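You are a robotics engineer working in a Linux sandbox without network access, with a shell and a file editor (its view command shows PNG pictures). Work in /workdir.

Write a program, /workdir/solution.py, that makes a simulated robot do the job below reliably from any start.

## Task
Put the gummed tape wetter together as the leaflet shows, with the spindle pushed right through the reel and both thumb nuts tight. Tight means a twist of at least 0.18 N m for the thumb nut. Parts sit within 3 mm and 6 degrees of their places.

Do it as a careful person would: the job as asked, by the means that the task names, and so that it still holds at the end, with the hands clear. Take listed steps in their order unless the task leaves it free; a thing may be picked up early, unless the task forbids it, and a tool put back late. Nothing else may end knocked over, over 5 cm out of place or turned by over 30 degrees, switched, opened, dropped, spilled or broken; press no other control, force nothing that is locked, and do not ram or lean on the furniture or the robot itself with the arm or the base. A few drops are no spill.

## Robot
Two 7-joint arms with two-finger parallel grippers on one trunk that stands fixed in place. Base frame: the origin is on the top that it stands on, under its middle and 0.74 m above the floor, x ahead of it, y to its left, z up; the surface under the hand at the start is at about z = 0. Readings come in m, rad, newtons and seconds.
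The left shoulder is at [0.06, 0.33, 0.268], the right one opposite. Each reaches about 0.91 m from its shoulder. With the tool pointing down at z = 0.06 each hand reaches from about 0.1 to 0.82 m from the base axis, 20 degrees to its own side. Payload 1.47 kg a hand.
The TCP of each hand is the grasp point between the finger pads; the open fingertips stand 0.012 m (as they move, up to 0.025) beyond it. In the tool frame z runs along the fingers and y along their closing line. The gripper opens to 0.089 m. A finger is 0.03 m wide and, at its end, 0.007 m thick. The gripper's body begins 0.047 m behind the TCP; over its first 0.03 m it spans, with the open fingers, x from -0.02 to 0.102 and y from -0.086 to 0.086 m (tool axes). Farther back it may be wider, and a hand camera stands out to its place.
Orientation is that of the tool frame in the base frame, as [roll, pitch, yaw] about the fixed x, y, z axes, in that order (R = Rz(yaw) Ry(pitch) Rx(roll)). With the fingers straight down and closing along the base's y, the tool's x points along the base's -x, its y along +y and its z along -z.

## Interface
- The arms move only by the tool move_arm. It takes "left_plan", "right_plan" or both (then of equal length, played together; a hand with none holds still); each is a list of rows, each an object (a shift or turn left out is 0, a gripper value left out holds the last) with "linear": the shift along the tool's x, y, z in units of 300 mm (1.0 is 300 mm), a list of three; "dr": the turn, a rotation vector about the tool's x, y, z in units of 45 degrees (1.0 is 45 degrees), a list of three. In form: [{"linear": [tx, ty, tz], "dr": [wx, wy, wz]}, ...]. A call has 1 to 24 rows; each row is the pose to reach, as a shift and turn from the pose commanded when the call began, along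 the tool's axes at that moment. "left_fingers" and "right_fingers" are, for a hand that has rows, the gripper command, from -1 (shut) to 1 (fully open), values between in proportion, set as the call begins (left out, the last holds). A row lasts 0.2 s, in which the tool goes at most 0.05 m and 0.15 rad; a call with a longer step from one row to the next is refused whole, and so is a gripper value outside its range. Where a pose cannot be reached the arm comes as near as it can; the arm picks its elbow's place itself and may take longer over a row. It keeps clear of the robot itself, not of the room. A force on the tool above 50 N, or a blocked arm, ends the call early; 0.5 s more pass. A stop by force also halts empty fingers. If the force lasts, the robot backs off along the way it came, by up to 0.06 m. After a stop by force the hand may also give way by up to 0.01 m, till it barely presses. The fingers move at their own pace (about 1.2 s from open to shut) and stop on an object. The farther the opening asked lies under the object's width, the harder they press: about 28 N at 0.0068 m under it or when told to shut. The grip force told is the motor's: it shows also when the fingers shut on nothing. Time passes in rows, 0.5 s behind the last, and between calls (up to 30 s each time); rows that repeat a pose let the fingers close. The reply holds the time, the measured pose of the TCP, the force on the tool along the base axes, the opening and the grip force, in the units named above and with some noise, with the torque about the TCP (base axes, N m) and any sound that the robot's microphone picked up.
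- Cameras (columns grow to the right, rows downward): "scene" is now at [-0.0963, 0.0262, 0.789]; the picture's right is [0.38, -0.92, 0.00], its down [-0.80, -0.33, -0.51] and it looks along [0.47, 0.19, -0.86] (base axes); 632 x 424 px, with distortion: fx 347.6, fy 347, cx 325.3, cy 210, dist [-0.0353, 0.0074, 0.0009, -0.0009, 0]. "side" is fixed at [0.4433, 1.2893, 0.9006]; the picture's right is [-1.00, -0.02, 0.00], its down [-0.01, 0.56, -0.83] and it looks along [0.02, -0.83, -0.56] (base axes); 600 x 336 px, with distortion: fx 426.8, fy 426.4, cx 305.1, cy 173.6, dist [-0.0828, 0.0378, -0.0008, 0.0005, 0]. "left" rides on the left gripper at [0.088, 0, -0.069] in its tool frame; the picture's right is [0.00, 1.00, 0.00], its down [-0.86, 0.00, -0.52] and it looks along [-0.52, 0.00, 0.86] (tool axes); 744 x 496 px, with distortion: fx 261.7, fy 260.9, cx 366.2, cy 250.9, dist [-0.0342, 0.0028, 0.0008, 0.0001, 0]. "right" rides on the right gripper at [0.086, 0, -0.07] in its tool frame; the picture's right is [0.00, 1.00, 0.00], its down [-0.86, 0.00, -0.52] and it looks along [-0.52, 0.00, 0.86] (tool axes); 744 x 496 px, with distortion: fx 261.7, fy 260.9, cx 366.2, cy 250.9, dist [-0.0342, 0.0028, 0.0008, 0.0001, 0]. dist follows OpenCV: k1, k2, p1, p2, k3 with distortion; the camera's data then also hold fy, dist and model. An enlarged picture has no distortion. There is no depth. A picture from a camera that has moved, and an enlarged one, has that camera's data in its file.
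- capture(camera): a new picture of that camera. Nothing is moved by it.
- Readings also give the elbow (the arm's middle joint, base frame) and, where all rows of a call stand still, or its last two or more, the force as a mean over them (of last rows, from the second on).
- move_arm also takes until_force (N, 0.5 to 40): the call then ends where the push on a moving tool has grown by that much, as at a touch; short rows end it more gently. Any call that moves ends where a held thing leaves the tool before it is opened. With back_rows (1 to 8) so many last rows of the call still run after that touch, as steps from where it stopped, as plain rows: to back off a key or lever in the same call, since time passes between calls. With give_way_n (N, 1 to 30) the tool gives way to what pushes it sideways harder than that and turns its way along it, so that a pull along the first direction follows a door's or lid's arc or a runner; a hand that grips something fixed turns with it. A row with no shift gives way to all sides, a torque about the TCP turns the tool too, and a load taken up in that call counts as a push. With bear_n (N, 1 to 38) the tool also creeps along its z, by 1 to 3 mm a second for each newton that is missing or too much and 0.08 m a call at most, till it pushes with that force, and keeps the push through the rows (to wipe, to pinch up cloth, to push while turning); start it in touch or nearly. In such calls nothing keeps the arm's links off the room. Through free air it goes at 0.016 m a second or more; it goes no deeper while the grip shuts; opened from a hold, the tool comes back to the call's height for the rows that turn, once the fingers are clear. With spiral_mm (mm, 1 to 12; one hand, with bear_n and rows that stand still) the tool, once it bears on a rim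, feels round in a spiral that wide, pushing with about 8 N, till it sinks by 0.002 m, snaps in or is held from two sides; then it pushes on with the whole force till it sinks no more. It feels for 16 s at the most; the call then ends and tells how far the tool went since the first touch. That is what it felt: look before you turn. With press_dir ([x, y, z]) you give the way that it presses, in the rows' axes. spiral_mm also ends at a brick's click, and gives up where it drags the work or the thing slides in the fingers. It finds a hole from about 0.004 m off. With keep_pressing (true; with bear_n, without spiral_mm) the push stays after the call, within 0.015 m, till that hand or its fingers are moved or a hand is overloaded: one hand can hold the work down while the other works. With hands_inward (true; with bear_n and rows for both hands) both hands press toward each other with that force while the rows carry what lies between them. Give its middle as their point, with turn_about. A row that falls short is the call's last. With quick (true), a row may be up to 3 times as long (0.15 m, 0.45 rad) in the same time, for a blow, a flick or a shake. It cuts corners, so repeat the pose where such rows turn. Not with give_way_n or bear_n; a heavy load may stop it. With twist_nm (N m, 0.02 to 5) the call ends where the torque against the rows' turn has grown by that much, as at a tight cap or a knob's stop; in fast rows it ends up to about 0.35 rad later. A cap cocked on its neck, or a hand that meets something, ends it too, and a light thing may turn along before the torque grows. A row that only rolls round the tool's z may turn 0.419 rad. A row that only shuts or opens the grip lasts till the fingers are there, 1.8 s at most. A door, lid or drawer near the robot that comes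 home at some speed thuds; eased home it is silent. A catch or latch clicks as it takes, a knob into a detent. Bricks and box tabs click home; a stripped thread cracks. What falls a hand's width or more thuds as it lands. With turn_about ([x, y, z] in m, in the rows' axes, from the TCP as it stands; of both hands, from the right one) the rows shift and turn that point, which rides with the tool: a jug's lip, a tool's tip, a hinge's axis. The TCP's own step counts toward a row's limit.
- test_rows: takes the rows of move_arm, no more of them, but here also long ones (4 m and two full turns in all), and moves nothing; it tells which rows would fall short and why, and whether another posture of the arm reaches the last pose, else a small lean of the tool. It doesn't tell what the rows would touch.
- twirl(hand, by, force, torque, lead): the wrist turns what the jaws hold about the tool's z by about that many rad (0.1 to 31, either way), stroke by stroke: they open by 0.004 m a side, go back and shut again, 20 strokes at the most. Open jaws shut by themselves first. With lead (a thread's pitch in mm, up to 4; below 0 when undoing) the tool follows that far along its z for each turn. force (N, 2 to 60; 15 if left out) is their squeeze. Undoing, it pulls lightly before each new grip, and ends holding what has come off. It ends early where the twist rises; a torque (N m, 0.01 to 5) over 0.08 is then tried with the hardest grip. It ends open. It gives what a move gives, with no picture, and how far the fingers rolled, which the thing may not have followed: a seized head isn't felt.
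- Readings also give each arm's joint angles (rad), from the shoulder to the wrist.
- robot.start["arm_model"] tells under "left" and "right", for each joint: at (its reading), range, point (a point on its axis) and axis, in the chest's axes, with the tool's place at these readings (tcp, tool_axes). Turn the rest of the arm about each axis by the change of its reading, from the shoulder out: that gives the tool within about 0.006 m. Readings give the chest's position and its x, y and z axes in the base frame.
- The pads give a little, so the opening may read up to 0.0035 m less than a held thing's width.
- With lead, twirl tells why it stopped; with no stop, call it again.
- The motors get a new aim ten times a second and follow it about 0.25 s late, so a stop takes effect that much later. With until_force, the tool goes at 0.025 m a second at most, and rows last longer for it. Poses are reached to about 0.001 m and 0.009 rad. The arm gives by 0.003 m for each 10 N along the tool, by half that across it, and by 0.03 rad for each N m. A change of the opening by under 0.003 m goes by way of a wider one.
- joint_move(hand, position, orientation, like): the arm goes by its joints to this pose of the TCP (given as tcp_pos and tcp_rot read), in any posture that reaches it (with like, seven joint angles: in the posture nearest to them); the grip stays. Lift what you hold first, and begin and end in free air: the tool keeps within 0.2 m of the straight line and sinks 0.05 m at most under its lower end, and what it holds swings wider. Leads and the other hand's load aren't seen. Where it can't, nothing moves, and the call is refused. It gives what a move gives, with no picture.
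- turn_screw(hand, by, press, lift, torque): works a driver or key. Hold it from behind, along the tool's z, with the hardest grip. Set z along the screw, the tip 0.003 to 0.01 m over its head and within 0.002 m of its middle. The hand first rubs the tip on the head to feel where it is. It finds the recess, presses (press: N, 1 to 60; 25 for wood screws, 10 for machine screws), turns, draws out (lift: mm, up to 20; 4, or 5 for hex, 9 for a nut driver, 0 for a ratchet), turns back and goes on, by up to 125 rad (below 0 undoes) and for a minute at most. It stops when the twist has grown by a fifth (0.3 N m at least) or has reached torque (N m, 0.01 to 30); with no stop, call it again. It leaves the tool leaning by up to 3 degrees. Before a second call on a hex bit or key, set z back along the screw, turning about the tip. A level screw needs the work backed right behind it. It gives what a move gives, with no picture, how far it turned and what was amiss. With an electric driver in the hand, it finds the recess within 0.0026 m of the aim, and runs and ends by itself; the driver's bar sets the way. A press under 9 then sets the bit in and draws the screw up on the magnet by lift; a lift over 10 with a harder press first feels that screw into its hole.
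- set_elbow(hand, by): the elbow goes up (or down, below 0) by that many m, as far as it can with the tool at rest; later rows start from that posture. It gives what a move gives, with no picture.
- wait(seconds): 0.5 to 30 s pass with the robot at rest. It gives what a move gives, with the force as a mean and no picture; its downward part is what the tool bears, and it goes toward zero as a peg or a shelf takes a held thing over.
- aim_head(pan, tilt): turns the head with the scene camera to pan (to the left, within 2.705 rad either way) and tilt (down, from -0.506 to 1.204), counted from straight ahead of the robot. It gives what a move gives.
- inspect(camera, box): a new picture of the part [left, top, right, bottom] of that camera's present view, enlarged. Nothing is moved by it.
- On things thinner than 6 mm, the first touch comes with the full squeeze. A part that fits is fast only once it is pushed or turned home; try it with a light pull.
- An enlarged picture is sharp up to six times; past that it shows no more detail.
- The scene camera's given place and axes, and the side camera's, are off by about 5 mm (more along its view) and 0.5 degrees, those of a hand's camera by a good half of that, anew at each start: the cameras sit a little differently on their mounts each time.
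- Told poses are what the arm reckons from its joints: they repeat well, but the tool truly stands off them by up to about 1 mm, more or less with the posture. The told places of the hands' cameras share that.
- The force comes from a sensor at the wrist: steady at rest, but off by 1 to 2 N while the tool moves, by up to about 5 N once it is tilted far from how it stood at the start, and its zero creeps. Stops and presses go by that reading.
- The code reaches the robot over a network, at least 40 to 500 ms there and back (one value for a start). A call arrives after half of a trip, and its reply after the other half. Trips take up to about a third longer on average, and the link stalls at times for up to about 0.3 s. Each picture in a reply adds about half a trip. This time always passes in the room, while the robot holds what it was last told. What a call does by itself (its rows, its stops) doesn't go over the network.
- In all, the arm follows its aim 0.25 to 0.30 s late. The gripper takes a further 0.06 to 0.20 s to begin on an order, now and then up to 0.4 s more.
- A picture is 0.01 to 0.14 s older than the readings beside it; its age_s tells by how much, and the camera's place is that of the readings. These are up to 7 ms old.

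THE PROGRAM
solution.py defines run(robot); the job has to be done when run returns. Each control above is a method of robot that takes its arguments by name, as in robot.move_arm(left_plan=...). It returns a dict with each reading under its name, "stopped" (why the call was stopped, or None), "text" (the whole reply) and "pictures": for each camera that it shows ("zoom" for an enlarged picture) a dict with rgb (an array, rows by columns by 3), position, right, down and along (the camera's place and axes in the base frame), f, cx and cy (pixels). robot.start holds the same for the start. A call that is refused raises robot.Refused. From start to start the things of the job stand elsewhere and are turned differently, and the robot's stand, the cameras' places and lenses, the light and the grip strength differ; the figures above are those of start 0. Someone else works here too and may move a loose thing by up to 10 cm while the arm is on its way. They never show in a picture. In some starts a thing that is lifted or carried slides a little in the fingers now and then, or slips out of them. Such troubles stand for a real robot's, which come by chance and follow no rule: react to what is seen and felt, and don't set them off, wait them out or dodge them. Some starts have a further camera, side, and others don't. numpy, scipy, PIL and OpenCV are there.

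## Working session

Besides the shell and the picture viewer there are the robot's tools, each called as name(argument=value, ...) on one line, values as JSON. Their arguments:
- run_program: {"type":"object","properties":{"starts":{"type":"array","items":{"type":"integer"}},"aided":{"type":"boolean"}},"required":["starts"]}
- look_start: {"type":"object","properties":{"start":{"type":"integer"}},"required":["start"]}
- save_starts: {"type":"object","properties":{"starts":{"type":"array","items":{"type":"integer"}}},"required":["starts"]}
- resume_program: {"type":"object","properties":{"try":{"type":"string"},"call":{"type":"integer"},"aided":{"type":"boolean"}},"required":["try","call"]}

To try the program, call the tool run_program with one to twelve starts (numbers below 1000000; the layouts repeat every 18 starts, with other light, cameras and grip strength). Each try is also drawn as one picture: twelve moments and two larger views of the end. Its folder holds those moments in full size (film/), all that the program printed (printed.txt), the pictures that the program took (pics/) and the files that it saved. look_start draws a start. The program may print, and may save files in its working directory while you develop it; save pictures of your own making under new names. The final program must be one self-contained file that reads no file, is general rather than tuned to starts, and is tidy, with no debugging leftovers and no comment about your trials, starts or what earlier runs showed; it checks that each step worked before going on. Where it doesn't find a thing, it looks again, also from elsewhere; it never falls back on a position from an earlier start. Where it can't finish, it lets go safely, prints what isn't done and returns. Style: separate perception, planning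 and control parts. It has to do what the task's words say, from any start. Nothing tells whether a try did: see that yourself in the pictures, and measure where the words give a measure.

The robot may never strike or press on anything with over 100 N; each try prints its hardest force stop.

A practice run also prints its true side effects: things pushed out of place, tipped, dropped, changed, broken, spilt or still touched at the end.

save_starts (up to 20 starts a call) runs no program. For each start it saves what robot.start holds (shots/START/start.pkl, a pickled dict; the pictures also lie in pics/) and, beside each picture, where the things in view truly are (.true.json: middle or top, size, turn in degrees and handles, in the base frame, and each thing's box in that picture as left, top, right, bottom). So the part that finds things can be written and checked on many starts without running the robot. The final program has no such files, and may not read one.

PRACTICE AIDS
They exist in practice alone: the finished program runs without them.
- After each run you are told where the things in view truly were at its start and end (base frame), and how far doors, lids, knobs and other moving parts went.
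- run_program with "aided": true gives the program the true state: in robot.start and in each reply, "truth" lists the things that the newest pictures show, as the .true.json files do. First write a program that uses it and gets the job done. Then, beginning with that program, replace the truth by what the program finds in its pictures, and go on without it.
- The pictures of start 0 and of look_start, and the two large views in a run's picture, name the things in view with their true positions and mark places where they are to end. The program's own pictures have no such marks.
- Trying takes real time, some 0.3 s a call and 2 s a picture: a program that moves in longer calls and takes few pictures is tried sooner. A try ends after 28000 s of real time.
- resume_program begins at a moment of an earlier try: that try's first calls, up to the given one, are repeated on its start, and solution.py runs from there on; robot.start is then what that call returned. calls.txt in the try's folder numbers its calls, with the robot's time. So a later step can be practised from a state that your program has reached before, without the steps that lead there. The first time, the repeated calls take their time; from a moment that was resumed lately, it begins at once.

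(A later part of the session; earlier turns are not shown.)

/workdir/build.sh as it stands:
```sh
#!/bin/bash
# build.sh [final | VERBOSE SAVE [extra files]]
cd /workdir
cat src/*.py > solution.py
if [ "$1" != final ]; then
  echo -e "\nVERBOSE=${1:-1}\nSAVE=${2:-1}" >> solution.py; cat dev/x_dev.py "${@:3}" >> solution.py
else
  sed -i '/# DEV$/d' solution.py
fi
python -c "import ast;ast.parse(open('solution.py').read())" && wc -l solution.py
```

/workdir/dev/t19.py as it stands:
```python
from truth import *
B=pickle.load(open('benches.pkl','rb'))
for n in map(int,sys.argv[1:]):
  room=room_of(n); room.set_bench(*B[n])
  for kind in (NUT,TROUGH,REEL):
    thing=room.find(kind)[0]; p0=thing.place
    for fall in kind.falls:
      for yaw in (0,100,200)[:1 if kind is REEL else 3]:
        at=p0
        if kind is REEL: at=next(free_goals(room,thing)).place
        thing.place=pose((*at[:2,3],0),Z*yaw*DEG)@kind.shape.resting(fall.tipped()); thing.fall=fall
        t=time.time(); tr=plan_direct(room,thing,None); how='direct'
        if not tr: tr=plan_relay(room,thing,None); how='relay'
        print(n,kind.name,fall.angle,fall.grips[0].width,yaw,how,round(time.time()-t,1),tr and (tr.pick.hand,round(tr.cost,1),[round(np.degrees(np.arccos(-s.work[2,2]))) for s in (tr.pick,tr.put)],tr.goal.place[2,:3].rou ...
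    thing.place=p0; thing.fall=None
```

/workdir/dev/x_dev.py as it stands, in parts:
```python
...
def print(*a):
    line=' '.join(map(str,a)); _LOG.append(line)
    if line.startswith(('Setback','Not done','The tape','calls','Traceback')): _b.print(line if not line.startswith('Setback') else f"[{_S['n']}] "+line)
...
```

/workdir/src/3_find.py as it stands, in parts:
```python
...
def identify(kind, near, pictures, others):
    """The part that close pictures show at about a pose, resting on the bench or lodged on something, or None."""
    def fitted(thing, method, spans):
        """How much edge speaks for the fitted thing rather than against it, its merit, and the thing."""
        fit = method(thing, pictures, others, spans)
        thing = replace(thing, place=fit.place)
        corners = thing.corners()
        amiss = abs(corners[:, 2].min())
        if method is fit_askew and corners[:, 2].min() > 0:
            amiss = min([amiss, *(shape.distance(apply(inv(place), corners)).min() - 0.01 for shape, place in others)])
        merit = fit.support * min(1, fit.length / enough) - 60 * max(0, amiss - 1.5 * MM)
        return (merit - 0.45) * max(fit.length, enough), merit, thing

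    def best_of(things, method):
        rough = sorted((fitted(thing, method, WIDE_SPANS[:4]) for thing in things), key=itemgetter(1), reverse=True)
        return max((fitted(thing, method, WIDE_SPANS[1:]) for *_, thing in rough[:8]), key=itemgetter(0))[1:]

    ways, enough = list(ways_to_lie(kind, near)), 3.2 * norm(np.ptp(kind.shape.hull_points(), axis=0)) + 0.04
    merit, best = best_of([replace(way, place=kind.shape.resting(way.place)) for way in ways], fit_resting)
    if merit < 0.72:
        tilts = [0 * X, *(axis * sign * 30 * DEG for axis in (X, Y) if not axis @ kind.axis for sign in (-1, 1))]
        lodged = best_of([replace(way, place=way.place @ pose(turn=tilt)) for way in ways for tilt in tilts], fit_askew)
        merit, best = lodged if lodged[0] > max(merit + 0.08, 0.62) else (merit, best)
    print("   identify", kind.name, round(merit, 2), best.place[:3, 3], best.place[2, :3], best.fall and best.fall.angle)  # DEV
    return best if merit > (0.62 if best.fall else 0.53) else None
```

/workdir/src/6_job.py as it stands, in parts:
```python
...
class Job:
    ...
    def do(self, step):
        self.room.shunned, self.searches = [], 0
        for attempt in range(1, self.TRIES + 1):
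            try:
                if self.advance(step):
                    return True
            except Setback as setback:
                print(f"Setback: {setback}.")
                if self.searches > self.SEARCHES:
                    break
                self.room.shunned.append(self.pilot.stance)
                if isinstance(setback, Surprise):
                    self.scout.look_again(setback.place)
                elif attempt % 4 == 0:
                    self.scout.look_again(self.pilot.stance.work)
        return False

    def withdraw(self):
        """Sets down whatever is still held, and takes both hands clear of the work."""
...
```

```bash
cd /workdir; python - <<'E'
import re
p='src/3_find.py'; s=open(p).read()
s=s.replace("lodged[0] > max(merit + 0.08, 0.62)","lodged[0] > max(merit + 0.08, 0.66)").replace("merit > (0.62 if best.fall else 0.53)","merit > (0.67 if best.fall else 0.53)")
open(p,'w').write(s)
E
cat dev/dry.py | head -80; cd dev; (time OMP_NUM_THREADS=1 timeout 280 python t19.py 5 2>&1 | tail -12) & (time OMP_NUM_THREADS=1 timeout 400 python dry.py 3 5 8 2>&1 | tail -12); wait
```

```text
"""kinematic dry run of the whole job with true places: python dry.py layouts..."""
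from truth import *
import builtins, traceback
BENCHES=pickle.load(open('/workdir/dev/benches.pkl','rb'))
def bench_of(i):
    if i in BENCHES: return BENCHES[i]
    L=room_of(i).find(LEAFLET)[0].place
    j=min(BENCHES,key=lambda j: abs(yaw_of(room_of(j).find(LEAFLET)[0].place)-yaw_of(L))+apart(room_of(j).find(LEAFLET)[0].place,L))
    return BENCHES[j]
class R:
    class Refused(Exception): pass
STAT={}
import lib
G=lib.__dict__
def prints(*a):
    if str(a[0]).startswith(('Setback','Not done','The tape')) or VERB: builtins.print('   ',*a)
G['print']=prints
class FakeBody(Body):
    def __init__(s,robot):
        s.q={h:np.array(robot.start[h+'_joint angles']) for h in HANDS}; s.w={h:.0888 for h in HANDS}
        s.arms={h:Arm(robot.start['arm_model'][h],pose(robot.start['chest position'])) for h in HANDS}
        s.aims={h:s.tool(h) for h in HANDS}; s.mounts={h:np.eye(4) for h in HANDS}; s.wide={}; s.start=robot.start; s.readings={'stopped':None}
        s.T0={h:s.tool(h) for h in HANDS}
    def tool(s,h): return s.arms[h].tool_at(s.q[h])
    def posture(s,h): return s.q[h].copy()
    def opening(s,h): return s.w[h]
    def force(s,h): return np.zeros(3)
    def call(s,*a,**k): return None
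    def swing(s,h,p,tool=None):
        STAT['swings']+=1; STAT['span']+=joint_span(s.q[h],p)
        load=JOB.pilot.load
        if load and load.hand==h:
            STAT['carry']+=joint_span(s.q[h],p); STAT['high']=max(STAT['high'],s.arms[h].tool_at(p)[2,3])
        if VERB: builtins.print('      swing',h,p.round(2),s.arms[h].tool_at(p)[:3,3])
        s.q[h]=np.array(p); s.aims[h]=s.tool(h)
    def glide(s,h,*legs,**o):
        goal=legs[-1][0]; stop=None
        who=sys._getframe(1).f_code.co_name
        if 'until_force' in o and who=="push_home": goal=shifted(goal,.005*unit(s.tool(h)[:3,3]-goal[:3,3])); stop='force'
        if 'until_force' in o and who=='set_down': goal=shifted(goal,.02*Z); stop='force'
        q,ok=s.arms[h].solve(goal[None],[s.q[h]],2)
        if not ok[0]: builtins.print('    glide out of reach',who)
        s.q[h]=q[0]; s.aims[h]=goal; return stop
    def settle(s,h,goal,across): return s.glide(h,(goal,.01))
    def fingers(s,h,o): s.w[h]=o if o>0 else s.w[h]-PICK_PLAY
    def picture(s,h):
        d=dict(s.start['pictures'][h]); c=s.tool(h)@inv(s.T0[h])@camera_pose(d)
        d.update(position=c[:3,3],right=c[:3,0],down=c[:3,1],along=c[:3,2]); STAT['pics']+=1
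        return s.hand_picture(h,d)
    def head_picture(s,*a): return s.picture('left')
G['Body']=FakeBody
G['Colours']=lambda p:p
def take_stock(s,pictures,cells,kinds=STOCK):
    for t in TRUE:
        if t.kind in kinds and t not in s.room.things: s.room.things.append(t)
Scout.take_stock=take_stock
G['fit_edges']=lambda shape,guess,pics,*a,**k: Fit(guess,.9 if pics else 0,1,np.eye(4))
Scout.sight=lambda *a:None; Scout.sight_load=lambda *a:None; Scout.sight_seat=lambda *a:True
Room.missing=lambda s:[]
def screw(s,hand,nut):
    body=s.body; up=body.tool(hand); STAT.setdefault('strokes',[]).append(np.round(plan_strokes(s.room,hand,body.posture(hand),up,nut,body.balls(other_hand(hand))),1).tolist())
Fitter.screw_down=screw
_ex=Course.explore
def ex(s,m):
    t=time.time(); r=_ex(s,m); STAT['explore'].append((len(r) if r else 0,round(time.time()-t,1))); return r
Course.explore=ex
_pr=G['plan_route']
def pr(c,thorough):
    r=_pr(c,thorough)
    if r is None and thorough:
        builtins.print('      FAIL',c.hand,'from',c.arm.tool_at(c.ends[0])[:3,3],c.ends[0].round(2),'to',c.arm.tool_at(c.ends[1])[:3,3],c.ends[1].round(2),'gaps',(c.end_gaps/MM).round().tolist(),'other',JOB.body.tool(other_hand(c.hand))[:3,3],JOB.body.q[other_hand(c.hand)].round(2),'w',round(JOB.body.w[c.hand]/MM),flush=True)
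        STAT['fails']=STAT.get('fails',0)+1
        if STAT['fails']>int(os.environ.get('FAILS',99)): raise KeyError('enough')
    return r
G['plan_route']=pr
VERB='-v' in sys.argv
for i in [int(a) for a in sys.argv[1:] if a.isdigit()]:
    STAT.clear(); STAT.update(swings=0,span=0,carry=0,high=0,pics=0,explore=[])
    r=R(); r.start=start_of(i); TRUE=room_of(i).things; G['find_bench']=lambda v:bench_of(i)
    t=time.time(); JOB=Job(r)
5 thumb nut 180 25.5 100 direct 2.2 ('right', np.float64(24.8), [33, 57], [-1.0, 0.0, 0.0], [3.0, 0.0, -2.3])
5 thumb nut 180 25.5 200 direct 2.0 ('right', np.float64(24.1), [33, 57], [-1.0, 0.0, 0.0], [3.0, 0.0, -2.3])
5 trough 90 55.5 0 direct 2.4 ('left', np.float64(27.4), [33, 57], [0.0, 0.0, 1.0], [0.0, 3.0, 3.4])
5 trough 90 55.5 100 relay 5.0 ('right', np.float64(31.2), [0, 0], [-0.0, -1.0, 0.0], [0.0, 2.0, -0.0])
5 trough 90 55.5 200 direct 3.3 ('right', np.float64(24.8), [33, 57], [0.0, 0.0, 1.0], [0.0, 3.0, 3.4])
5 trough 90 45 0 direct 3.3 ('right', np.float64(27.2), [33, 57], [0.0, 0.0, 1.0], [3.0, 0.0, 3.4])
5 trough 90 45 100 direct 2.3 ('left', np.float64(26.4), [33, 57], [0.0, 0.0, 1.0], [3.0, 0.0, 3.4])
5 trough 90 45 200 relay 7.4 ('right', np.float64(34.5), [0, 0], [-1.0, 0.0, 0.0], [2.0, 0.0, -0.0])
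5 trough 180 55.5 0 direct 2.8 ('right', np.float64(26.6), [33, 57], [-0.0, -1.0, 0.0], [0.0, 3.0, 0.5])
5 trough 180 55.5 100 direct 2.7 ('right', np.float64(27.4), [33, 57], [-0.0, -1.0, 0.0], [0.0, 3.0, 0.5])
5 trough 180 55.5 200 direct 2.6 ('right', np.float64(27.1), [33, 57], [-0.0, -1.0, 0.0], [0.0, 3.0, 0.5])
5 reel 90 51 0 direct 1.4 ('left', np.float64(23.0), [45, 45], [0.0, 0.0, 1.0], [-34.5, -12.0, -10.6])
    The tape wetter is together, and both thumb nuts are tight.
3 {'swings': 64, 'span': 29.4, 'carry': 7.31, 'high': 0.34, 'pics': 23, 'explore': [(4, 1.4)], 'strokes': [[-0.0, 2.4], [-0.0, 2.4]]} cpu 60
    The tape wetter is together, and both thumb nuts are tight.
5 {'swings': 68, 'span': 27.83, 'carry': 6.65, 'high': 0.25, 'pics': 22, 'explore': [], 'strokes': [[-0.0, 2.4], [-0.0, 2.4]]} cpu 76
    The tape wetter is together, and both thumb nuts are tight.
8 {'swings': 69, 'span': 28.97, 'carry': 7.72, 'high': 0.25, 'pics': 23, 'explore': [], 'strokes': [[-0.0, 2.4], [-1.0, 1.4]]} cpu 55
105 MB
real	0m51.780s
user	0m51.066s
sys	0m0.122s

real	3m11.122s
user	3m8.523s
sys	0m0.949s
```

```bash
cd /workdir; python - <<'E'
p='src/6_job.py'; s=open(p).read()
old='''        except Setback as setback:
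            print(f"Setback: {setback}.")
        self.withdraw()
'''
new='''        except Exception as trouble:    # whatever it is, the hands still let go and go clear
            print(f"Stopped: {trouble}.")
            print(__import__("traceback").format_exc())  # DEV
        self.withdraw()
'''
assert old in s
s=s.replace(old,new); open(p,'w').write(s)
p='dev/x_dev.py'; s=open(p).read()
s=s.replace("('Setback','Not done',","('Setback','Stopped','Not done',"); open(p,'w').write(s)
E
./build.sh 1 1; grep -n "TRIES" solution.py; rm -rf tmp/src_030; cp -r src tmp/src_030; df -h . | tail -1
```

```text
2347 solution.py
2170:    TRIES, SEARCHES = 14, 3    # for each step; for parts that are nowhere to be seen or cannot be taken
2207:        for attempt in range(1, self.TRIES + 1):
/dev/vda        252G  5.3G   76G   7% /
```

run_program(starts=[66,68,69,71,72,73,74,75,76,77,79,80])

```text
start 66: the program ran to its end; ended at 738 s after 431 calls; force stops 0; side effects: none; picture: runs/030_start66/film.png
truly, at the start (base frame, m): tape wetter frame middle [0.341, 0.167, 0.048], turned -44.0 degrees; gummed tape reel middle [0.642, 0.508, 0.068], turned -115.0 degrees; reel spindle middle [0.515, 0.171, 0.013], turned -92.0 degrees; water trough middle [0.465, 0.4, 0.011], turned 70.0 degrees; wetting roller middle [0.204, -0.142, 0.02], turned 69.0 degrees; guide roller middle [0.175, 0.002, 0.031], turned -133.0 degrees; pressure roller middle [0.109, 0.184, 0.012], turned -36.0 degrees; guide roller middle [0.097, -0.082, 0.031], turned -133.0 degrees; tear bar middle [0.28, -0.06, 0.005], turned 33.0 degrees; thumb nut middle [0.216, 0.139, 0.008], turned 55.0 degrees; thumb nut middle [0.131, 0.085, 0.008], turned -105.0 degrees;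 leaflet middle [0.579, -0.002, 0.133], turned -135.0 degrees; reel holder middle [0.631, 0.484, 0.02], turned -115.0 degrees; roller rack middle [0.16, -0.014, 0.018], turned -133.0 degrees
truly, at the end (base frame, m): tape wetter frame middle [0.341, 0.167, 0.048], turned -44.0 degrees; gummed tape reel middle [0.264, 0.245, 0.074], turned 136.0 degrees; reel spindle middle [0.25, 0.231, 0.074], turned -44.0 degrees; water trough middle [0.37, 0.138, 0.023], turned 136.0 degrees; wetting roller middle [0.37, 0.14, 0.042], turned 136.0 degrees; guide roller middle [0.333, 0.176, 0.06], turned 136.0 degrees; pressure roller middle [0.371, 0.139, 0.074], turned -44.0 degrees; guide roller middle [0.408, 0.103, 0.06], turned 136.0 degrees; tear bar middle [0.446, 0.064, 0.054], turned -44.0 degrees; thumb nut middle [0.425, 0.042, 0.066], turned -47.0 degrees; thumb nut middle [0.468, 0.087, 0.066], turned 92.0 degrees; leaflet middle [0.579, -0.002, 0.133], turned -135.0 degrees; reel holder middle [0.631, 0.484, 0.02], turned -115.0 degrees
[114] Setback (felt in): trough 0.1
The tape wetter is together, and both thumb nuts are tight.
calls 431 cpu 136

start 68: the program ran to its end; ended at 884 s after 465 calls; force stops 0; side effects: none; picture: runs/030_start68/film.png
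truly, at the start (base frame, m): tape wetter frame middle [0.447, 0.113, 0.048], turned 34.0 degrees; gummed tape reel middle [0.696, 0.334, 0.068], turned -155.0 degrees; reel spindle middle [0.447, 0.415, 0.013], turned 71.0 degrees; water trough middle [0.271, 0.165, 0.011], turned -38.0 degrees; wetting roller middle [0.097, -0.036, 0.02], turned -49.0 degrees; guide roller middle [0.172, -0.084, 0.031], turned -130.0 degrees; pressure roller middle [0.287, -0.096, 0.012], turned -19.0 degrees; guide roller middle [0.099, -0.173, 0.031], turned -130.0 degrees; tear bar middle [0.307, 0.346, 0.005], turned 141.0 degrees; thumb nut middle [0.233, 0.08, 0.008], turned 75.0 degrees; thumb nut middle [0.186, 0.051, 0.008], turned -6.0 degrees; leaflet middle [0.574, -0.06, 0.133], turned -131.0 degrees; reel holder middle [0.672, 0.323, 0.02], turned -155.0 degrees
truly, at the end (base frame, m): tape wetter frame middle [0.447, 0.113, 0.048], turned 34.0 degrees; gummed tape reel middle [0.355, 0.053, 0.074], turned 34.0 degrees; reel spindle middle [0.366, 0.037, 0.074], turned 34.0 degrees; water trough middle [0.479, 0.136, 0.023], turned 34.0 degrees; wetting roller middle [0.48, 0.136, 0.042], turned 34.0 degrees; guide roller middle [0.436, 0.107, 0.06], turned -146.0 degrees; pressure roller middle [0.48, 0.136, 0.074], turned 34.0 degrees; guide roller middle [0.523, 0.165, 0.06], turned -146.0 degrees; tear bar middle [0.568, 0.197, 0.054], turned -146.0 degrees; thumb nut middle [0.586, 0.17, 0.066], turned -9.0 degrees; thumb nut middle [0.551, 0.222, 0.066], turned 146.0 degrees; reel holder middle [0.672, 0.323, 0.02], turned -155.0 degrees; leaflet middle [0.574, -0.06, 0.133], turned -131.0 degrees
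[111] Setback (felt in): trough 2.2
[250] Setback: the tear bar has slipped out of the fingers.
The tape wetter is together, and both thumb nuts are tight.
calls 465 cpu 201

start 69: the program ran to its end; ended at 730 s after 438 calls; force stops 0; side effects: none; picture: runs/030_start69/film.png
truly, at the start (base frame, m): tape wetter frame middle [0.411, 0.223, 0.048], turned -131.0 degrees; gummed tape reel middle [0.734, 0.403, 0.068], turned -146.0 degrees; reel spindle middle [0.699, 0.255, 0.013], turned 64.0 degrees; water trough middle [0.535, 0.456, 0.011], turned 66.0 degrees; wetting roller middle [0.221, 0.279, 0.02], turned 6.0 degrees; guide roller middle [0.299, -0.06, 0.031], turned -132.0 degrees; pressure roller middle [0.054, -0.173, 0.012], turned -7.0 degrees; guide roller middle [0.223, -0.146, 0.031], turned -132.0 degrees; tear bar middle [0.349, 0.393, 0.005], turned -175.0 degrees; thumb nut middle [0.142, 0.157, 0.008], turned 164.0 degrees; thumb nut middle [0.163, -0.008, 0.008], turned 153.0 degrees; leaflet middle [0.593, 0.001, 0.133], turned -135.0 degrees; roller rack middle [0.285, -0.076, 0.018], turned -132.0 degrees
truly, at the end (base frame, m): tape wetter frame middle [0.411, 0.223, 0.048], turned -131.0 degrees; gummed tape reel middle [0.484, 0.305, 0.074], turned -131.0 degrees; reel spindle middle [0.469, 0.318, 0.074], turned 49.0 degrees; water trough middle [0.385, 0.192, 0.023], turned 49.0 degrees; wetting roller middle [0.384, 0.192, 0.042], turned 49.0 degrees; guide roller middle [0.418, 0.232, 0.06], turned -131.0 degrees; pressure roller middle [0.385, 0.193, 0.074], turned -131.0 degrees; guide roller middle [0.35, 0.153, 0.06], turned -131.0 degrees; tear bar middle [0.315, 0.111, 0.054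], turned 49.0 degrees; thumb nut middle [0.291, 0.131, 0.066], turned 93.0 degrees; thumb nut middle [0.338, 0.091, 0.066], turned -100.0 degrees; leaflet middle [0.593, 0.001, 0.133], turned -135.0 degrees; roller rack middle [0.285, -0.076, 0.018], turned -132.0 degrees
[122] Setback (felt in): trough 0.8
The tape wetter is together, and both thumb nuts are tight.
calls 438 cpu 146

start 71: the program ran to its end; ended at 897 s after 458 calls; force stops 0; side effects: none; picture: runs/030_start71/film.png
truly, at the start (base frame, m): tape wetter frame middle [0.265, 0.09, 0.048], turned 167.0 degrees; gummed tape reel middle [0.41, 0.336, 0.068], turned -71.0 degrees; reel spindle middle [0.495, 0.303, 0.016], turned 101.0 degrees; water trough middle [0.251, 0.279, 0.011], turned 107.0 degrees; wetting roller middle [0.489, -0.248, 0.02], turned 67.0 degrees; guide roller middle [0.389, -0.343, 0.031], turned -88.0 degrees; pressure roller middle [0.5, -0.126, 0.012], turned -170.0 degrees; guide roller middle [0.393, -0.458, 0.031], turned -88.0 degrees; tear bar middle [0.304, -0.093, 0.005], turned 169.0 degrees; thumb nut middle [0.177, -0.173, 0.008], turned 108.0 degrees; thumb nut middle [0.342, -0.2, 0.008], turned -68.0 degrees; roller rack middle [0.39, -0.364, 0.018], turned -88.0 degrees; leaflet middle [0.662, -0.022, 0.133], turned -92.0 degrees; reel holder middle [0.418, 0.311, 0.02], turned -71.0 degrees
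truly, at the end (base frame, m): tape wetter frame middle [0.265, 0.09, 0.048], turned 167.0 degrees; gummed tape reel middle [0.372, 0.064, 0.074], turned 167.0 degrees; reel spindle middle [0.376, 0.083, 0.074], turned 167.0 degrees; water trough middle [0.227, 0.099, 0.023], turned 167.0 degrees; wetting roller middle [0.226, 0.098, 0.042], turned 167.0 degrees; guide roller middle [0.277, 0.086, 0.06], turned -13.0 degrees; pressure roller middle [0.227, 0.099, 0.074], turned 167.0 degrees; guide roller middle [0.176, 0.108, 0.06], turned -13.0 degrees; tear bar middle [0.122, 0.122, 0.054], turned 168.0 degrees; thumb nut middle [0.115, 0.091, 0.066], turned -176.0 degrees; thumb nut middle [0.128, 0.152, 0.066], turned 7.0 degrees; roller rack middle [0.39, -0.364, 0.018], turned -88.0 degrees; taped trimmings bundle middle [0.71, -0.55, 0.016], turned -90.0 degrees; reel holder middle [0.418, 0.311, 0.02], turned -71.0 degrees
[226] Setback: the tear bar is not where it was.
The tape wetter is together, and both thumb nuts are tight.
calls 458 cpu 133

start 72: the program ran to its end; ended at 879 s after 443 calls; force stops 0; side effects: none; picture: runs/030_start72/film.png
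truly, at the start (base frame, m): tape wetter frame middle [0.51, 0.117, 0.048], turned -131.0 degrees; gummed tape reel middle [0.72, 0.432, 0.068], turned -161.0 degrees; reel spindle middle [0.684, 0.348, 0.016], turned 25.0 degrees; water trough middle [0.48, 0.301, 0.011], turned -4.0 degrees; wetting roller middle [0.375, -0.138, 0.02], turned 148.0 degrees; guide roller middle [0.174, -0.048, 0.031], turned -144.0 degrees; pressure roller middle [0.235, 0.05, 0.012], turned 72.0 degrees; guide roller middle [0.081, -0.115, 0.031], turned -144.0 degrees; tear bar middle [0.325, 0.235, 0.005], turned 72.0 degrees; thumb nut middle [0.249, 0.314, 0.008], turned -43.0 degrees; thumb nut middle [0.18, 0.188, 0.008], turned -148.0 degrees; leaflet middle [0.627, -0.017, 0.133], turned -135.0 degrees; roller rack middle [0.157, -0.061, 0.018], turned -144.0 degrees; reel holder middle [0.695, 0.424, 0.02], turned -161.0 degrees
truly, at the end (base frame, m): tape wetter frame middle [0.51, 0.117, 0.048], turned -131.0 degrees; gummed tape reel middle [0.583, 0.199, 0.074], turned -131.0 degrees; reel spindle middle [0.568, 0.212, 0.074], turned -131.0 degrees; water trough middle [0.485, 0.087, 0.023], turned -131.0 degrees; wetting roller middle [0.484, 0.086, 0.042], turned -131.0 degrees; guide roller middle [0.518, 0.126, 0.06], turned -131.0 degrees; pressure roller middle [0.485, 0.087, 0.074], turned 49.0 degrees; guide roller middle [0.45, 0.047, 0.06], turned -131.0 degrees; tear bar middle [0.415, 0.005, 0.054], turned 50.0 degrees; thumb nut middle [0.438, -0.015, 0.066], turned -112.0 degrees; thumb nut middle [0.391, 0.026, 0.066], turned 173.0 degrees; leaflet middle [0.627, -0.017, 0.133], turned -135.0 degrees
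The tape wetter is together, and both thumb nuts are tight.
calls 443 cpu 151

start 73: the program ran to its end; ended at 818 s after 454 calls; force stops 0; side effects: none; picture: runs/030_start73/film.png
truly, at the start (base frame, m): tape wetter frame middle [0.32, 0.225, 0.048], turned 134.0 degrees; gummed tape reel middle [0.56, 0.356, 0.068], turned -141.0 degrees; reel spindle middle [0.394, 0.46, 0.013], turned 127.0 degrees; water trough middle [0.325, 0.393, 0.011], turned -55.0 degrees; wetting roller middle [0.159, 0.195, 0.02], turned -35.0 degrees; guide roller middle [0.231, -0.043, 0.031], turned -139.0 degrees; pressure roller middle [0.034, -0.178, 0.012], turned -121.0 degrees; guide roller middle [0.145, -0.119, 0.031], turned -139.0 degrees; tear bar middle [0.252, 0.112, 0.005], turned -12.0 degrees; thumb nut middle [0.048, 0.113, 0.008], turned -31.0 degrees; thumb nut middle [0.123, -0.023, 0.008], turned 171.0 degrees; leaflet middle [0.567, 0.018, 0.133], turned -139.0 degrees; roller rack middle [0.215, -0.058, 0.018], turned -139.0 degrees; reel holder middle [0.54, 0.34, 0.02], turned -141.0 degrees
truly, at the end (base frame, m): tape wetter frame middle [0.32, 0.225, 0.048], turned 134.0 degrees; gummed tape reel middle [0.394, 0.144, 0.074], turned -46.0 degrees; reel spindle middle [0.409, 0.158, 0.074], turned -46.0 degrees; water trough middle [0.293, 0.254, 0.023], turned 134.0 degrees; wetting roller middle [0.292, 0.253, 0.042], turned -46.0 degrees; guide roller middle [0.329, 0.217, 0.06], turned 134.0 degrees; pressure roller middle [0.292, 0.254, 0.074], turned 134.0 degrees; guide roller middle [0.256, 0.291, 0.06], turned -46.0 degrees; tear bar middle [0.219, 0.331, 0.054], turned 134.0 degrees; thumb nut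 middle [0.24, 0.353, 0.066], turned 74.0 degrees; thumb nut middle [0.195, 0.31, 0.066], turned -145.0 degrees; reel holder middle [0.54, 0.34, 0.02], turned -141.0 degrees; leaflet middle [0.567, 0.018, 0.133], turned -139.0 degrees
[66] Setback (felt in): reel 3.5
[67] Setback: the reel is caught 4 mm before its seat.
The tape wetter is together, and both thumb nuts are tight.
calls 454 cpu 161

start 74: the program ran to its end; ended at 811 s after 456 calls; force stops 0; side effects: none; picture: runs/030_start74/film.png
truly, at the start (base frame, m): tape wetter frame middle [0.387, 0.043, 0.048], turned -134.0 degrees; gummed tape reel middle [0.629, 0.45, 0.068], turned -154.0 degrees; reel spindle middle [0.703, 0.336, 0.013], turned -56.0 degrees; water trough middle [0.329, 0.244, 0.011], turned -19.0 degrees; wetting roller middle [0.192, 0.256, 0.02], turned -59.0 degrees; guide roller middle [0.154, -0.011, 0.031], turned -128.0 degrees; pressure roller middle [0.035, -0.168, 0.012], turned -37.0 degrees; guide roller middle [0.083, -0.101, 0.031], turned -128.0 degrees; tear bar middle [0.193, -0.136, 0.005], turned -106.0 degrees; thumb nut middle [0.232, 0.129, 0.008], turned 7.0 degrees; thumb nut middle [0.285, 0.105, 0.008], turned 30.0 degrees; leaflet middle [0.572, -0.005, 0.133], turned -135.0 degrees; reel holder middle [0.606, 0.439, 0.02], turned -154.0 degrees; roller rack middle [0.141, -0.028, 0.018], turned -128.0 degrees
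truly, at the end (base frame, m): tape wetter frame middle [0.386, 0.043, 0.048], turned -134.0 degrees; gummed tape reel middle [0.465, 0.12, 0.074], turned -134.0 degrees; reel spindle middle [0.45, 0.134, 0.074], turned -134.0 degrees; water trough middle [0.357, 0.014, 0.023], turned -134.0 degrees; wetting roller middle [0.359, 0.015, 0.042], turned -134.0 degrees; guide roller middle [0.395, 0.052, 0.06], turned -135.0 degrees; pressure roller middle [0.358, 0.014, 0.074], turned 46.0 degrees; guide roller middle [0.322, -0.023, 0.06], turned -134.0 degrees; tear bar middle [0.284, -0.063, 0.054], turned -134.0 degrees; thumb nut middle [0.262, -0.041, 0.066], turned -35.0 degrees; thumb nut middle [0.306, -0.084, 0.066], turned 165.0 degrees; leaflet middle [0.572, -0.005, 0.133], turned -135.0 degrees; roller rack middle [0.14, -0.029, 0.018], turned -128.0 degrees; taped trimmings bundle middle [0.255, -0.396, 0.016], turned -135.0 degrees; reel holder middle [0.606, 0.439, 0.02], turned -154.0 degrees
[127] Setback (felt in): trough 0.4
The tape wetter is together, and both thumb nuts are tight.
calls 456 cpu 190

start 75: the program ran to its end; ended at 763 s after 422 calls; force stops 0; side effects: none; picture: runs/030_start75/film.png
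truly, at the start (base frame, m): tape wetter frame middle [0.317, -0.174, 0.048], turned -48.0 degrees; gummed tape reel middle [0.147, 0.115, 0.068], turned -33.0 degrees; reel spindle middle [0.061, -0.085, 0.013], turned -74.0 degrees; water trough middle [0.38, -0.057, 0.011], turned 32.0 degrees; wetting roller middle [0.685, -0.602, 0.02], turned -142.0 degrees; guide roller middle [0.559, -0.421, 0.031], turned -70.0 degrees; pressure roller middle [0.746, -0.425, 0.012], turned 98.0 degrees; guide roller middle [0.599, -0.529, 0.031], turned -70.0 degrees; tear bar middle [0.197, -0.211, 0.005], turned 30.0 degrees; thumb nut middle [0.334, -0.372, 0.008], turned 78.0 degrees; thumb nut middle [0.326, -0.448, 0.008], turned 30.0 degrees; leaflet middle [0.556, 0.023, 0.133], turned -47.0 degrees; roller rack middle [0.567, -0.441, 0.018], turned -70.0 degrees
truly, at the end (base frame, m): tape wetter frame middle [0.317, -0.174, 0.048], turned -48.0 degrees; gummed tape reel middle [0.245, -0.091, 0.074], turned -48.0 degrees; reel spindle middle [0.23, -0.104, 0.074], turned -48.0 degrees; water trough middle [0.344, -0.203, 0.023], turned 132.0 degrees; wetting roller middle [0.344, -0.204, 0.042], turned -48.0 degrees; guide roller middle [0.379, -0.242, 0.06], turned -48.0 degrees; pressure roller middle [0.344, -0.203, 0.074], turned 132.0 degrees; guide roller middle [0.309, -0.165, 0.06], turned -48.0 degrees; tear bar middle [0.416, -0.283, 0.054], turned 132.0 degrees; thumb nut middle [0.438, -0.262, 0.066], turned 30.0 degrees; thumb nut middle [0.392, -0.304, 0.066], turned -168.0 degrees; roller rack middle [0.567, -0.441, 0.018], turned -70.0 degrees; leaflet middle [0.556, 0.023, 0.133], turned -47.0 degrees
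The tape wetter is together, and both thumb nuts are tight.
calls 422 cpu 137

start 76: the program ran to its end; ended at 789 s after 447 calls; force stops 0; side effects: none; picture: runs/030_start76/film.png
truly, at the start (base frame, m): tape wetter frame middle [0.392, -0.126, 0.048], turned -40.0 degrees; gummed tape reel middle [0.147, 0.108, 0.068], turned -28.0 degrees; reel spindle middle [0.14, -0.012, 0.013], turned -135.0 degrees; water trough middle [0.249, -0.161, 0.011], turned 86.0 degrees; wetting roller middle [0.653, -0.332, 0.02], turned 86.0 degrees; guide roller middle [0.566, -0.446, 0.031], turned -85.0 degrees; pressure roller middle [0.345, -0.413, 0.012], turned 163.0 degrees; guide roller middle [0.576, -0.561, 0.031], turned -85.0 degrees; tear bar middle [0.122, -0.112, 0.005], turned -8.0 degrees; thumb nut middle [0.233, -0.361, 0.008], turned -18.0 degrees; thumb nut middle [0.328, -0.457, 0.008], turned -173.0 degrees; roller rack middle [0.568, -0.468, 0.018], turned -85.0 degrees; reel holder middle [0.17, 0.096, 0.02], turned -28.0 degrees; leaflet middle [0.632, -0.071, 0.133], turned -46.0 degrees
truly, at the end (base frame, m): tape wetter frame middle [0.392, -0.126, 0.048], turned -40.0 degrees; gummed tape reel middle [0.309, -0.053, 0.074], turned -40.0 degrees; reel spindle middle [0.296, -0.068, 0.074], turned -40.0 degrees; water trough middle [0.422, -0.152, 0.023], turned 140.0 degrees; wetting roller middle [0.422, -0.151, 0.042], turned 140.0 degrees; guide roller middle [0.382, -0.118, 0.06], turned -40.0 degrees; pressure roller middle [0.422, -0.152, 0.074], turned 140.0 degrees; guide roller middle [0.462, -0.186, 0.06], turned -40.0 degrees; tear bar middle [0.504, -0.22, 0.054], turned -40.0 degrees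; thumb nut middle [0.524, -0.197, 0.066], turned 61.0 degrees; thumb nut middle [0.484, -0.244, 0.066], turned 27.0 degrees; roller rack middle [0.568, -0.469, 0.018], turned -85.0 degrees
The tape wetter is together, and both thumb nuts are tight.
calls 447 cpu 164

start 77: the program ran to its end; ended at 804 s after 441 calls; force stops 0; side effects: none; picture: runs/030_start77/film.png
truly, at the start (base frame, m): tape wetter frame middle [0.457, -0.15, 0.048], turned -38.0 degrees; gummed tape reel middle [0.135, 0.068, 0.068], turned -53.0 degrees; reel spindle middle [0.255, 0.008, 0.017], turned 126.0 degrees; water trough middle [0.357, -0.339, 0.011], turned -161.0 degrees; wetting roller middle [0.753, -0.294, 0.02], turned -70.0 degrees; guide roller middle [0.62, -0.412, 0.031], turned -37.0 degrees; pressure roller middle [0.769, -0.528, 0.012], turned -65.0 degrees; guide roller middle [0.711, -0.482, 0.031], turned -37.0 degrees; tear bar middle [0.232, -0.306, 0.005], turned 177.0 degrees; thumb nut middle [0.428, -0.305, 0.008], turned 173.0 degrees; thumb nut middle [0.374, -0.416, 0.008], turned -173.0 degrees; leaflet middle [0.605, 0.012, 0.133], turned -49.0 degrees
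truly, at the end (base frame, m): tape wetter frame middle [0.457, -0.15, 0.048], turned -38.0 degrees; gummed tape reel middle [0.372, -0.081, 0.074], turned -38.0 degrees; reel spindle middle [0.359, -0.096, 0.074], turned -38.0 degrees; water trough middle [0.489, -0.174, 0.023], turned 142.0 degrees; wetting roller middle [0.489, -0.175, 0.042], turned -38.0 degrees; guide roller middle [0.529, -0.206, 0.06], turned -38.0 degrees; pressure roller middle [0.489, -0.174, 0.074], turned -38.0 degrees; guide roller middle [0.447, -0.143, 0.06], turned -38.0 degrees; tear bar middle [0.575, -0.24, 0.054], turned -38.0 degrees; thumb nut middle [0.555, -0.264, 0.066], turned 131.0 degrees; thumb nut middle [0.593, -0.215, 0.066], turned -38.0 degrees; leaflet middle [0.605, 0.012, 0.133], turned -49.0 degrees; roller rack middle [0.637, -0.426, 0.018], turned -37.0 degrees
The tape wetter is together, and both thumb nuts are tight.
calls 441 cpu 155

start 79: the program ran to its end; ended at 861 s after 437 calls; force stops 0; side effects: none; picture: runs/030_start79/film.png
truly, at the start (base frame, m): tape wetter frame middle [0.4, 0.202, 0.048], turned -135.0 degrees; gummed tape reel middle [0.58, 0.559, 0.068], turned -110.0 degrees; reel spindle middle [0.419, 0.62, 0.013], turned -50.0 degrees; water trough middle [0.346, 0.324, 0.011], turned 43.0 degrees; wetting roller middle [0.429, 0.082, 0.02], turned 87.0 degrees; guide roller middle [0.149, -0.023, 0.031], turned -146.0 degrees; pressure roller middle [0.14, 0.201, 0.012], turned 91.0 degrees; guide roller middle [0.054, -0.088, 0.031], turned -146.0 degrees; tear bar middle [0.182, 0.274, 0.005], turned 16.0 degrees; thumb nut middle [0.246, 0.223, 0.008], turned 172.0 degrees; thumb nut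 middle [0.224, 0.083, 0.008], turned -27.0 degrees; reel holder middle [0.571, 0.534, 0.02], turned -110.0 degrees; leaflet middle [0.611, 0.03, 0.133], turned -136.0 degrees; roller rack middle [0.131, -0.035, 0.018], turned -146.0 degrees
truly, at the end (base frame, m): tape wetter frame middle [0.4, 0.201, 0.048], turned -135.0 degrees; gummed tape reel middle [0.479, 0.278, 0.074], turned -135.0 degrees; reel spindle middle [0.465, 0.292, 0.074], turned 45.0 degrees; water trough middle [0.372, 0.174, 0.023], turned -135.0 degrees; wetting roller middle [0.371, 0.173, 0.042], turned 45.0 degrees; guide roller middle [0.408, 0.21, 0.06], turned -135.0 degrees; pressure roller middle [0.372, 0.173, 0.074], turned -135.0 degrees; guide roller middle [0.334, 0.136, 0.06], turned -135.0 degrees; tear bar middle [0.295, 0.098, 0.054], turned 45.0 degrees; thumb nut middle [0.274, 0.119, 0.066], turned 158.0 degrees; thumb nut middle [0.318, 0.076, 0.066], turned 54.0 degrees; leaflet middle [0.611, 0.03, 0.133], turned -136.0 degrees; roller rack middle [0.131, -0.035, 0.018], turned -146.0 degrees; taped trimmings bundle middle [0.255, -0.396, 0.016], turned -135.0 degrees; reel holder middle [0.571, 0.534, 0.02], turned -110.0 degrees
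[167] Setback (felt in): pressure roller 0.4
The tape wetter is together, and both thumb nuts are tight.
calls 437 cpu 145

start 80: the program ran to its end; ended at 1007 s after 487 calls; force stops 0; side effects: none; picture: runs/030_start80/film.png
truly, at the start (base frame, m): tape wetter frame middle [0.304, -0.275, 0.048], turned 37.0 degrees; gummed tape reel middle [0.194, 0.089, 0.068], turned -45.0 degrees; reel spindle middle [0.367, 0.083, 0.013], turned 175.0 degrees; water trough middle [0.183, -0.155, 0.011], turned -135.0 degrees; wetting roller middle [0.773, -0.423, 0.02], turned -106.0 degrees; guide roller middle [0.572, -0.481, 0.031], turned -25.0 degrees; pressure roller middle [0.308, -0.452, 0.012], turned -151.0 degrees; guide roller middle [0.676, -0.53, 0.031], turned -25.0 degrees; tear bar middle [0.538, -0.233, 0.005], turned 94.0 degrees; thumb nut middle [0.382, -0.399, 0.008], turned -70.0 degrees; thumb nut middle [0.485, -0.38, 0.008], turned -148.0 degrees; leaflet middle [0.659, -0.072, 0.133], turned -56.0 degrees; reel holder middle [0.212, 0.071, 0.02], turned -45.0 degrees; roller rack middle [0.591, -0.49, 0.018], turned -25.0 degrees
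truly, at the end (base frame, m): tape wetter frame middle [0.304, -0.275, 0.048], turned 37.0 degrees; gummed tape reel middle [0.216, -0.34, 0.074], turned 37.0 degrees; reel spindle middle [0.228, -0.356, 0.074], turned 37.0 degrees; water trough middle [0.336, -0.251, 0.023], turned -143.0 degrees; wetting roller middle [0.336, -0.252, 0.042], turned -143.0 degrees; guide roller middle [0.378, -0.219, 0.06], turned 37.0 degrees; pressure roller middle [0.337, -0.251, 0.074], turned 37.0 degrees; guide roller middle [0.294, -0.283, 0.06], turned -143.0 degrees; tear bar middle [0.422, -0.186, 0.054], turned 37.0 degrees; thumb nut middle [0.44, -0.211, 0.066], turned -118.0 degrees; thumb nut middle [0.402, -0.161, 0.066], turned -109.0 degrees; leaflet middle [0.659, -0.072, 0.133], turned -56.0 degrees; roller rack middle [0.591, -0.49, 0.018], turned -25.0 degrees; reel holder middle [0.212, 0.071, 0.02], turned -45.0 degrees
[103] Setback: the trough is not where it was.
[243] Setback: the guide roller is not where it was.
The tape wetter is together, and both thumb nuts are tight.
calls 487 cpu 367
```

```bash
cd /workdir; ls runs/030_start73 | head -20; ls runs/030_start73/film; cat runs/030_start73/printed.txt | head; grep -n "twists" runs/030_start*/log.txt | cut -c1-170
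```

```text
calls.txt
film
film.png
fit001.jpg
fit002.jpg
fit003.jpg
fit004.jpg
fit005.jpg
fit006.jpg
fit007.jpg
fit008.jpg
fit009.jpg
fit010.jpg
fit011.jpg
fit012.jpg
fit013.jpg
fit014.jpg
fit015.jpg
fit016.jpg
fit017.jpg
00_0s.png
01_9s.png
02_42s.png
03_80s.png
04_135s.png
05_180s.png
06_247s.png
07_316s.png
08_421s.png
09_524s.png
10_695s.png
11_818s.png
[66] Setback (felt in): reel 3.5
[67] Setback: the reel is caught 4 mm before its seat.
The tape wetter is together, and both thumb nuts are tight.
calls 454 cpu 161
runs/030_start66/log.txt:347:   twists [0.13 0.28 0.4 ]
runs/030_start66/log.txt:459:   twists [0.16 0.05 0.21 0.3  0.29]
runs/030_start68/log.txt:404:   twists [0.27 0.27 0.3  0.24]
runs/030_start68/log.txt:511:   twists [0.23 0.36 0.38]
runs/030_start69/log.txt:378:   twists [0.13 0.24 0.32 0.29]
runs/030_start69/log.txt:484:   twists [0.21 0.35 0.31]
runs/030_start71/log.txt:376:   twists [0.22 0.25 0.2  0.07 0.28 0.34]
runs/030_start71/log.txt:487:   twists [0.27 0.18 0.1  0.26 0.3 ]
runs/030_start72/log.txt:363:   twists [0.32 0.39]
runs/030_start72/log.txt:470:   twists [0.11 0.22 0.31 0.39]
runs/030_start73/log.txt:385:   twists [0.28 0.21 0.14 0.35]
runs/030_start73/log.txt:505:   twists [0.28 0.3 ]
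runs/030_start74/log.txt:383:   twists [0.22 0.22 0.31 0.25 0.13 0.1  0.23 0.3 ]
runs/030_start74/log.txt:497:   twists [0.12 0.2  0.1  0.09 0.19 0.34 0.13 0.12 0.1  0.17 0.33]
runs/030_start75/log.txt:346:   twists [0.26 0.25 0.2  0.13 0.16 0.31 0.3 ]
runs/030_start75/log.txt:456:   twists [0.16 0.17 0.31 0.31]
runs/030_start76/log.txt:379:   twists [0.07 0.16 0.19 0.25 0.36 0.27 0.17 0.1  0.22 0.32]
runs/030_start76/log.txt:486:   twists [0.27 0.22 0.1  0.29 0.36]
runs/030_start77/log.txt:374:   twists [0.25 0.23 0.28 0.46]
runs/030_start77/log.txt:483:   twists [0.15 0.19 0.14 0.19 0.26 0.43 0.36]
runs/030_start79/log.txt:377:   twists [0.13 0.21 0.28 0.18 0.07 0.23 0.35]
runs/030_start79/log.txt:485:   twists [0.17 0.27 0.2  0.08 0.33]
runs/030_start80/log.txt:411:   twists [0.2  0.27 0.29]
runs/030_start80/log.txt:520:   twists [0.14 0.15 0.1  0.21 0.3  0.36]
```

View /workdir/runs/030_start80/film.png

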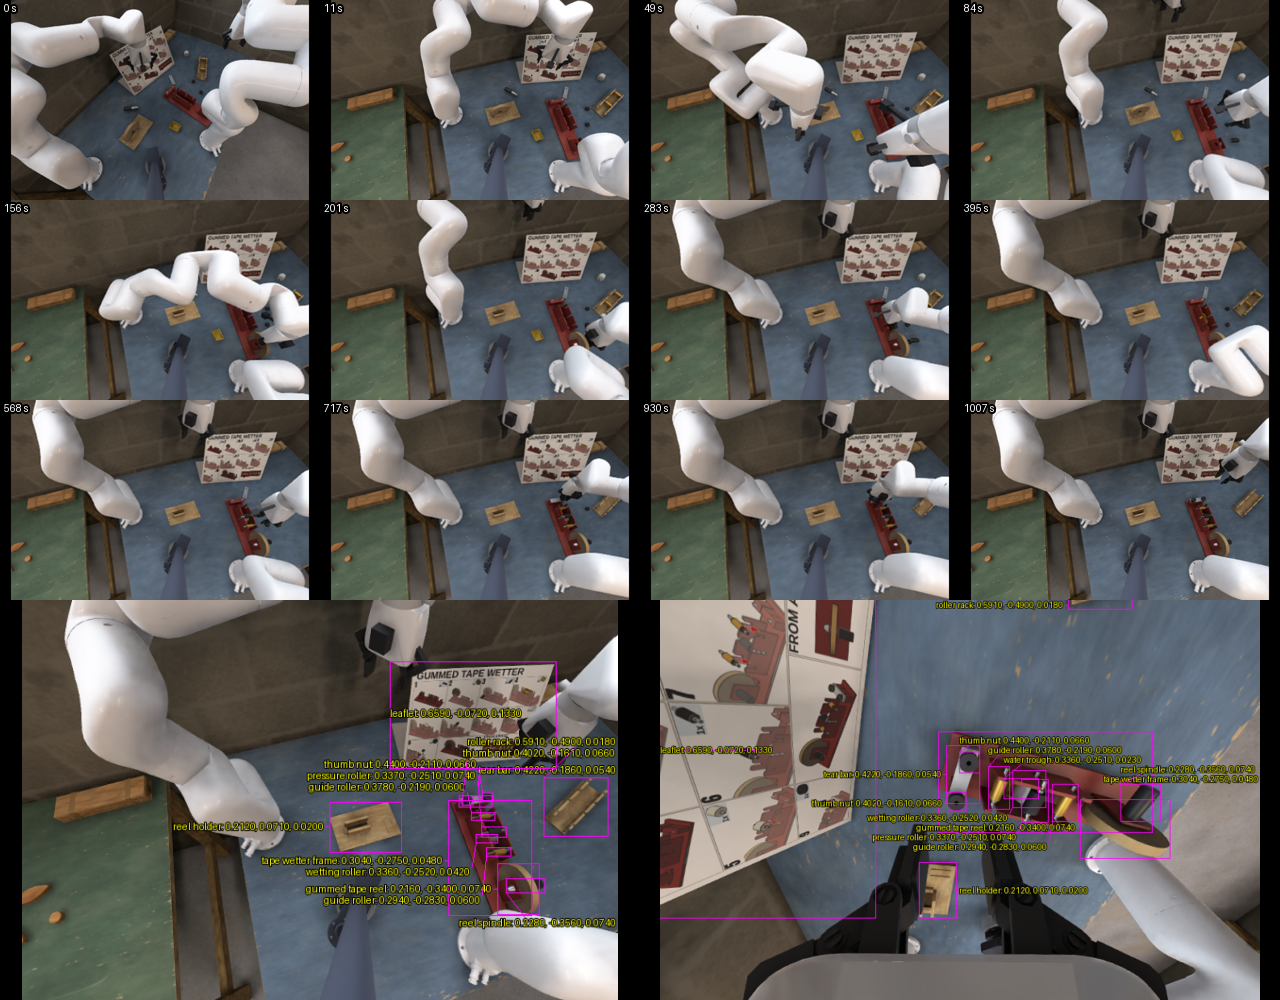

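```bash
cd /workdir; grep -n "== reel" -A32 runs/030_start73/log.txt | cut -c1-200 | head -60
```

```text
25:== reel left 9.0 
26-  [48] t=119.0 joint_move right n=0 p=[0.4638, -0.1317, 0.3545] w=0.089 F=[-0.6, 0.5, 0.2] 
27-  [49] t=120.9 move_arm left n=1 p=[0.2709, 0.4147, 0.3575] w=0.0304 F=[-0.2, -0.5, 0.5] 
28-  [50] t=123.9 joint_move left n=0 p=[0.5589, 0.3564, 0.2157] w=0.0304 F=[-0.3, -0.1, 0.3] 
29-  [51] fit3 reel sup 0.85 len 0.278 at [0.56  0.356 0.068] d [-0.1 -0.3 -0.2] [-0.5  0.  -0.6]
30-  [52] t=126.2 move_arm left n=3 p=[0.5602, 0.3553, 0.1616] w=0.0304 F=[-0.2, -0.2, 0.2] 
31-  [53] fit4 reel sup 0.91 len 0.267 at [0.56  0.356 0.068] d [ 0.  -0.1  0.5] [-0.1 -0.   0.1]
32-  [54] t=128.8 move_arm left n=9 p=[0.5603, 0.3554, 0.1259] w=0.0301 F=[0.2, -0.1, 0.3] 
33-  [55] t=130.3 move_arm left n=1 p=[0.5603, 0.3554, 0.1259] w=0.016 F=[0.1, -0.2, 0.5] 
34-  [56] t=132.1 move_arm left n=6 p=[0.5601, 0.3556, 0.2183] w=0.016 F=[-0.2, -0.5, -1.2] 
35-  [57] t=134.6 joint_move left n=0 p=[0.3956, 0.1444, 0.2489] w=0.016 F=[-0.1, -0.3, -1.0] 
36-  [59] fit5 reel sup 0.95 len 0.170 at [0.396 0.145 0.191] d [ 0.4 -0.4  0.2] [ 0.3 -0.   0.2]
37-  [59] fit6 frame sup 0.77 len 1.599 at [ 0.32   0.224 -0.002] d [ 0.   0.  -2.1] [ 0.   0.1 -0.1]
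38-  [60] t=136.3 move_arm left n=2 p=[0.396, 0.1444, 0.2186] w=0.016 F=[-0.3, -0.3, -0.8] 
39-  [62] fit7 reel sup 0.96 len 0.172 at [0.396 0.145 0.161] d [ 0.   0.5 -0.1] [-0.2 -0.  -0.4]
40-  [62] fit8 frame sup 0.79 len 1.503 at [ 0.319  0.224 -0.004] d [ 0.3  0.2 -1.4] [-0.   0.2  0.1]
41-  [63] t=137.8 move_arm left n=1 p=[0.3955, 0.1454, 0.2183] w=0.016 F=[0.2, -0.2, -0.7] 
42-  [64] t=143.3 move_arm left n=24 p=[0.3964, 0.1451, 0.1303] w=0.016 F=[-1.2, 0.1, 4.0] 
43-  [65] t=144.6 move_arm left n=4 p=[0.3965, 0.1451, 0.1303] w=0.016 F=[-0.6, 0.0, 0.3] ["stopped in row 4 (left hand): the force on the tool changed by as much as was asked; the commanded pose now 
44-   short 3.7 True
45-  [66] t=161.9 move_arm left n=3 p=[0.395, 0.1453, 0.1301] w=0.016 F=[-1.0, -1.6, 4.8] ['the left tool went since the first touch: [-0.0013, 0.0003, 0.0]']
46-Setback (felt in): reel 3.5
47-  [67] t=165.5 move_arm left n=15 p=[0.3947, 0.1463, 0.2458] w=0.016 F=[0.2, -0.5, -1.2] 
48-Setback: the reel is caught 4 mm before its seat.
49-  [68] t=169.8 joint_move left n=0 p=[0.3946, 0.1458, 0.2459] w=0.016 F=[-0.4, -0.5, -1.0] 
50-  [70] fit9 reel sup 0.97 len 0.172 at [0.395 0.146 0.189] d [-0.6  0.3  0.2] [-0.2 -0.  -0.2]
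51-  [70] fit10 frame sup 0.86 len 1.623 at [ 0.319  0.225 -0.001] d [ 0.5 -0.5  2.9] [ 0.1  0.  -0.2]
52-  [71] t=171.3 move_arm left n=2 p=[0.3946, 0.1455, 0.2206] w=0.016 F=[-0.2, -0.6, -0.8] 
53-  [73] fit11 reel sup 0.98 len 0.172 at [0.395 0.146 0.163] d [-0.1 -0.2 -0.1] [ 0.1 -0.   0.1]
54-  [73] fit12 frame sup 0.88 len 1.464 at [ 0.319  0.225 -0.   ] d [0.2 0.1 0.5] [ 0. -0.  0.]
55-  [74] t=172.6 move_arm left n=1 p=[0.3953, 0.1461, 0.2214] w=0.016 F=[-0.1, -0.6, -0.9] 
56-  [75] t=173.4 move_arm left n=1 p=[0.3952, 0.1461, 0.2213] w=0.016 F=[-0.3, -0.7, -0.9] 
57-  [76] t=178.8 move_arm left n=24 p=[0.3943, 0.1455, 0.1312] w=0.016 F=[-0.1, -0.1, -0.9] 
```

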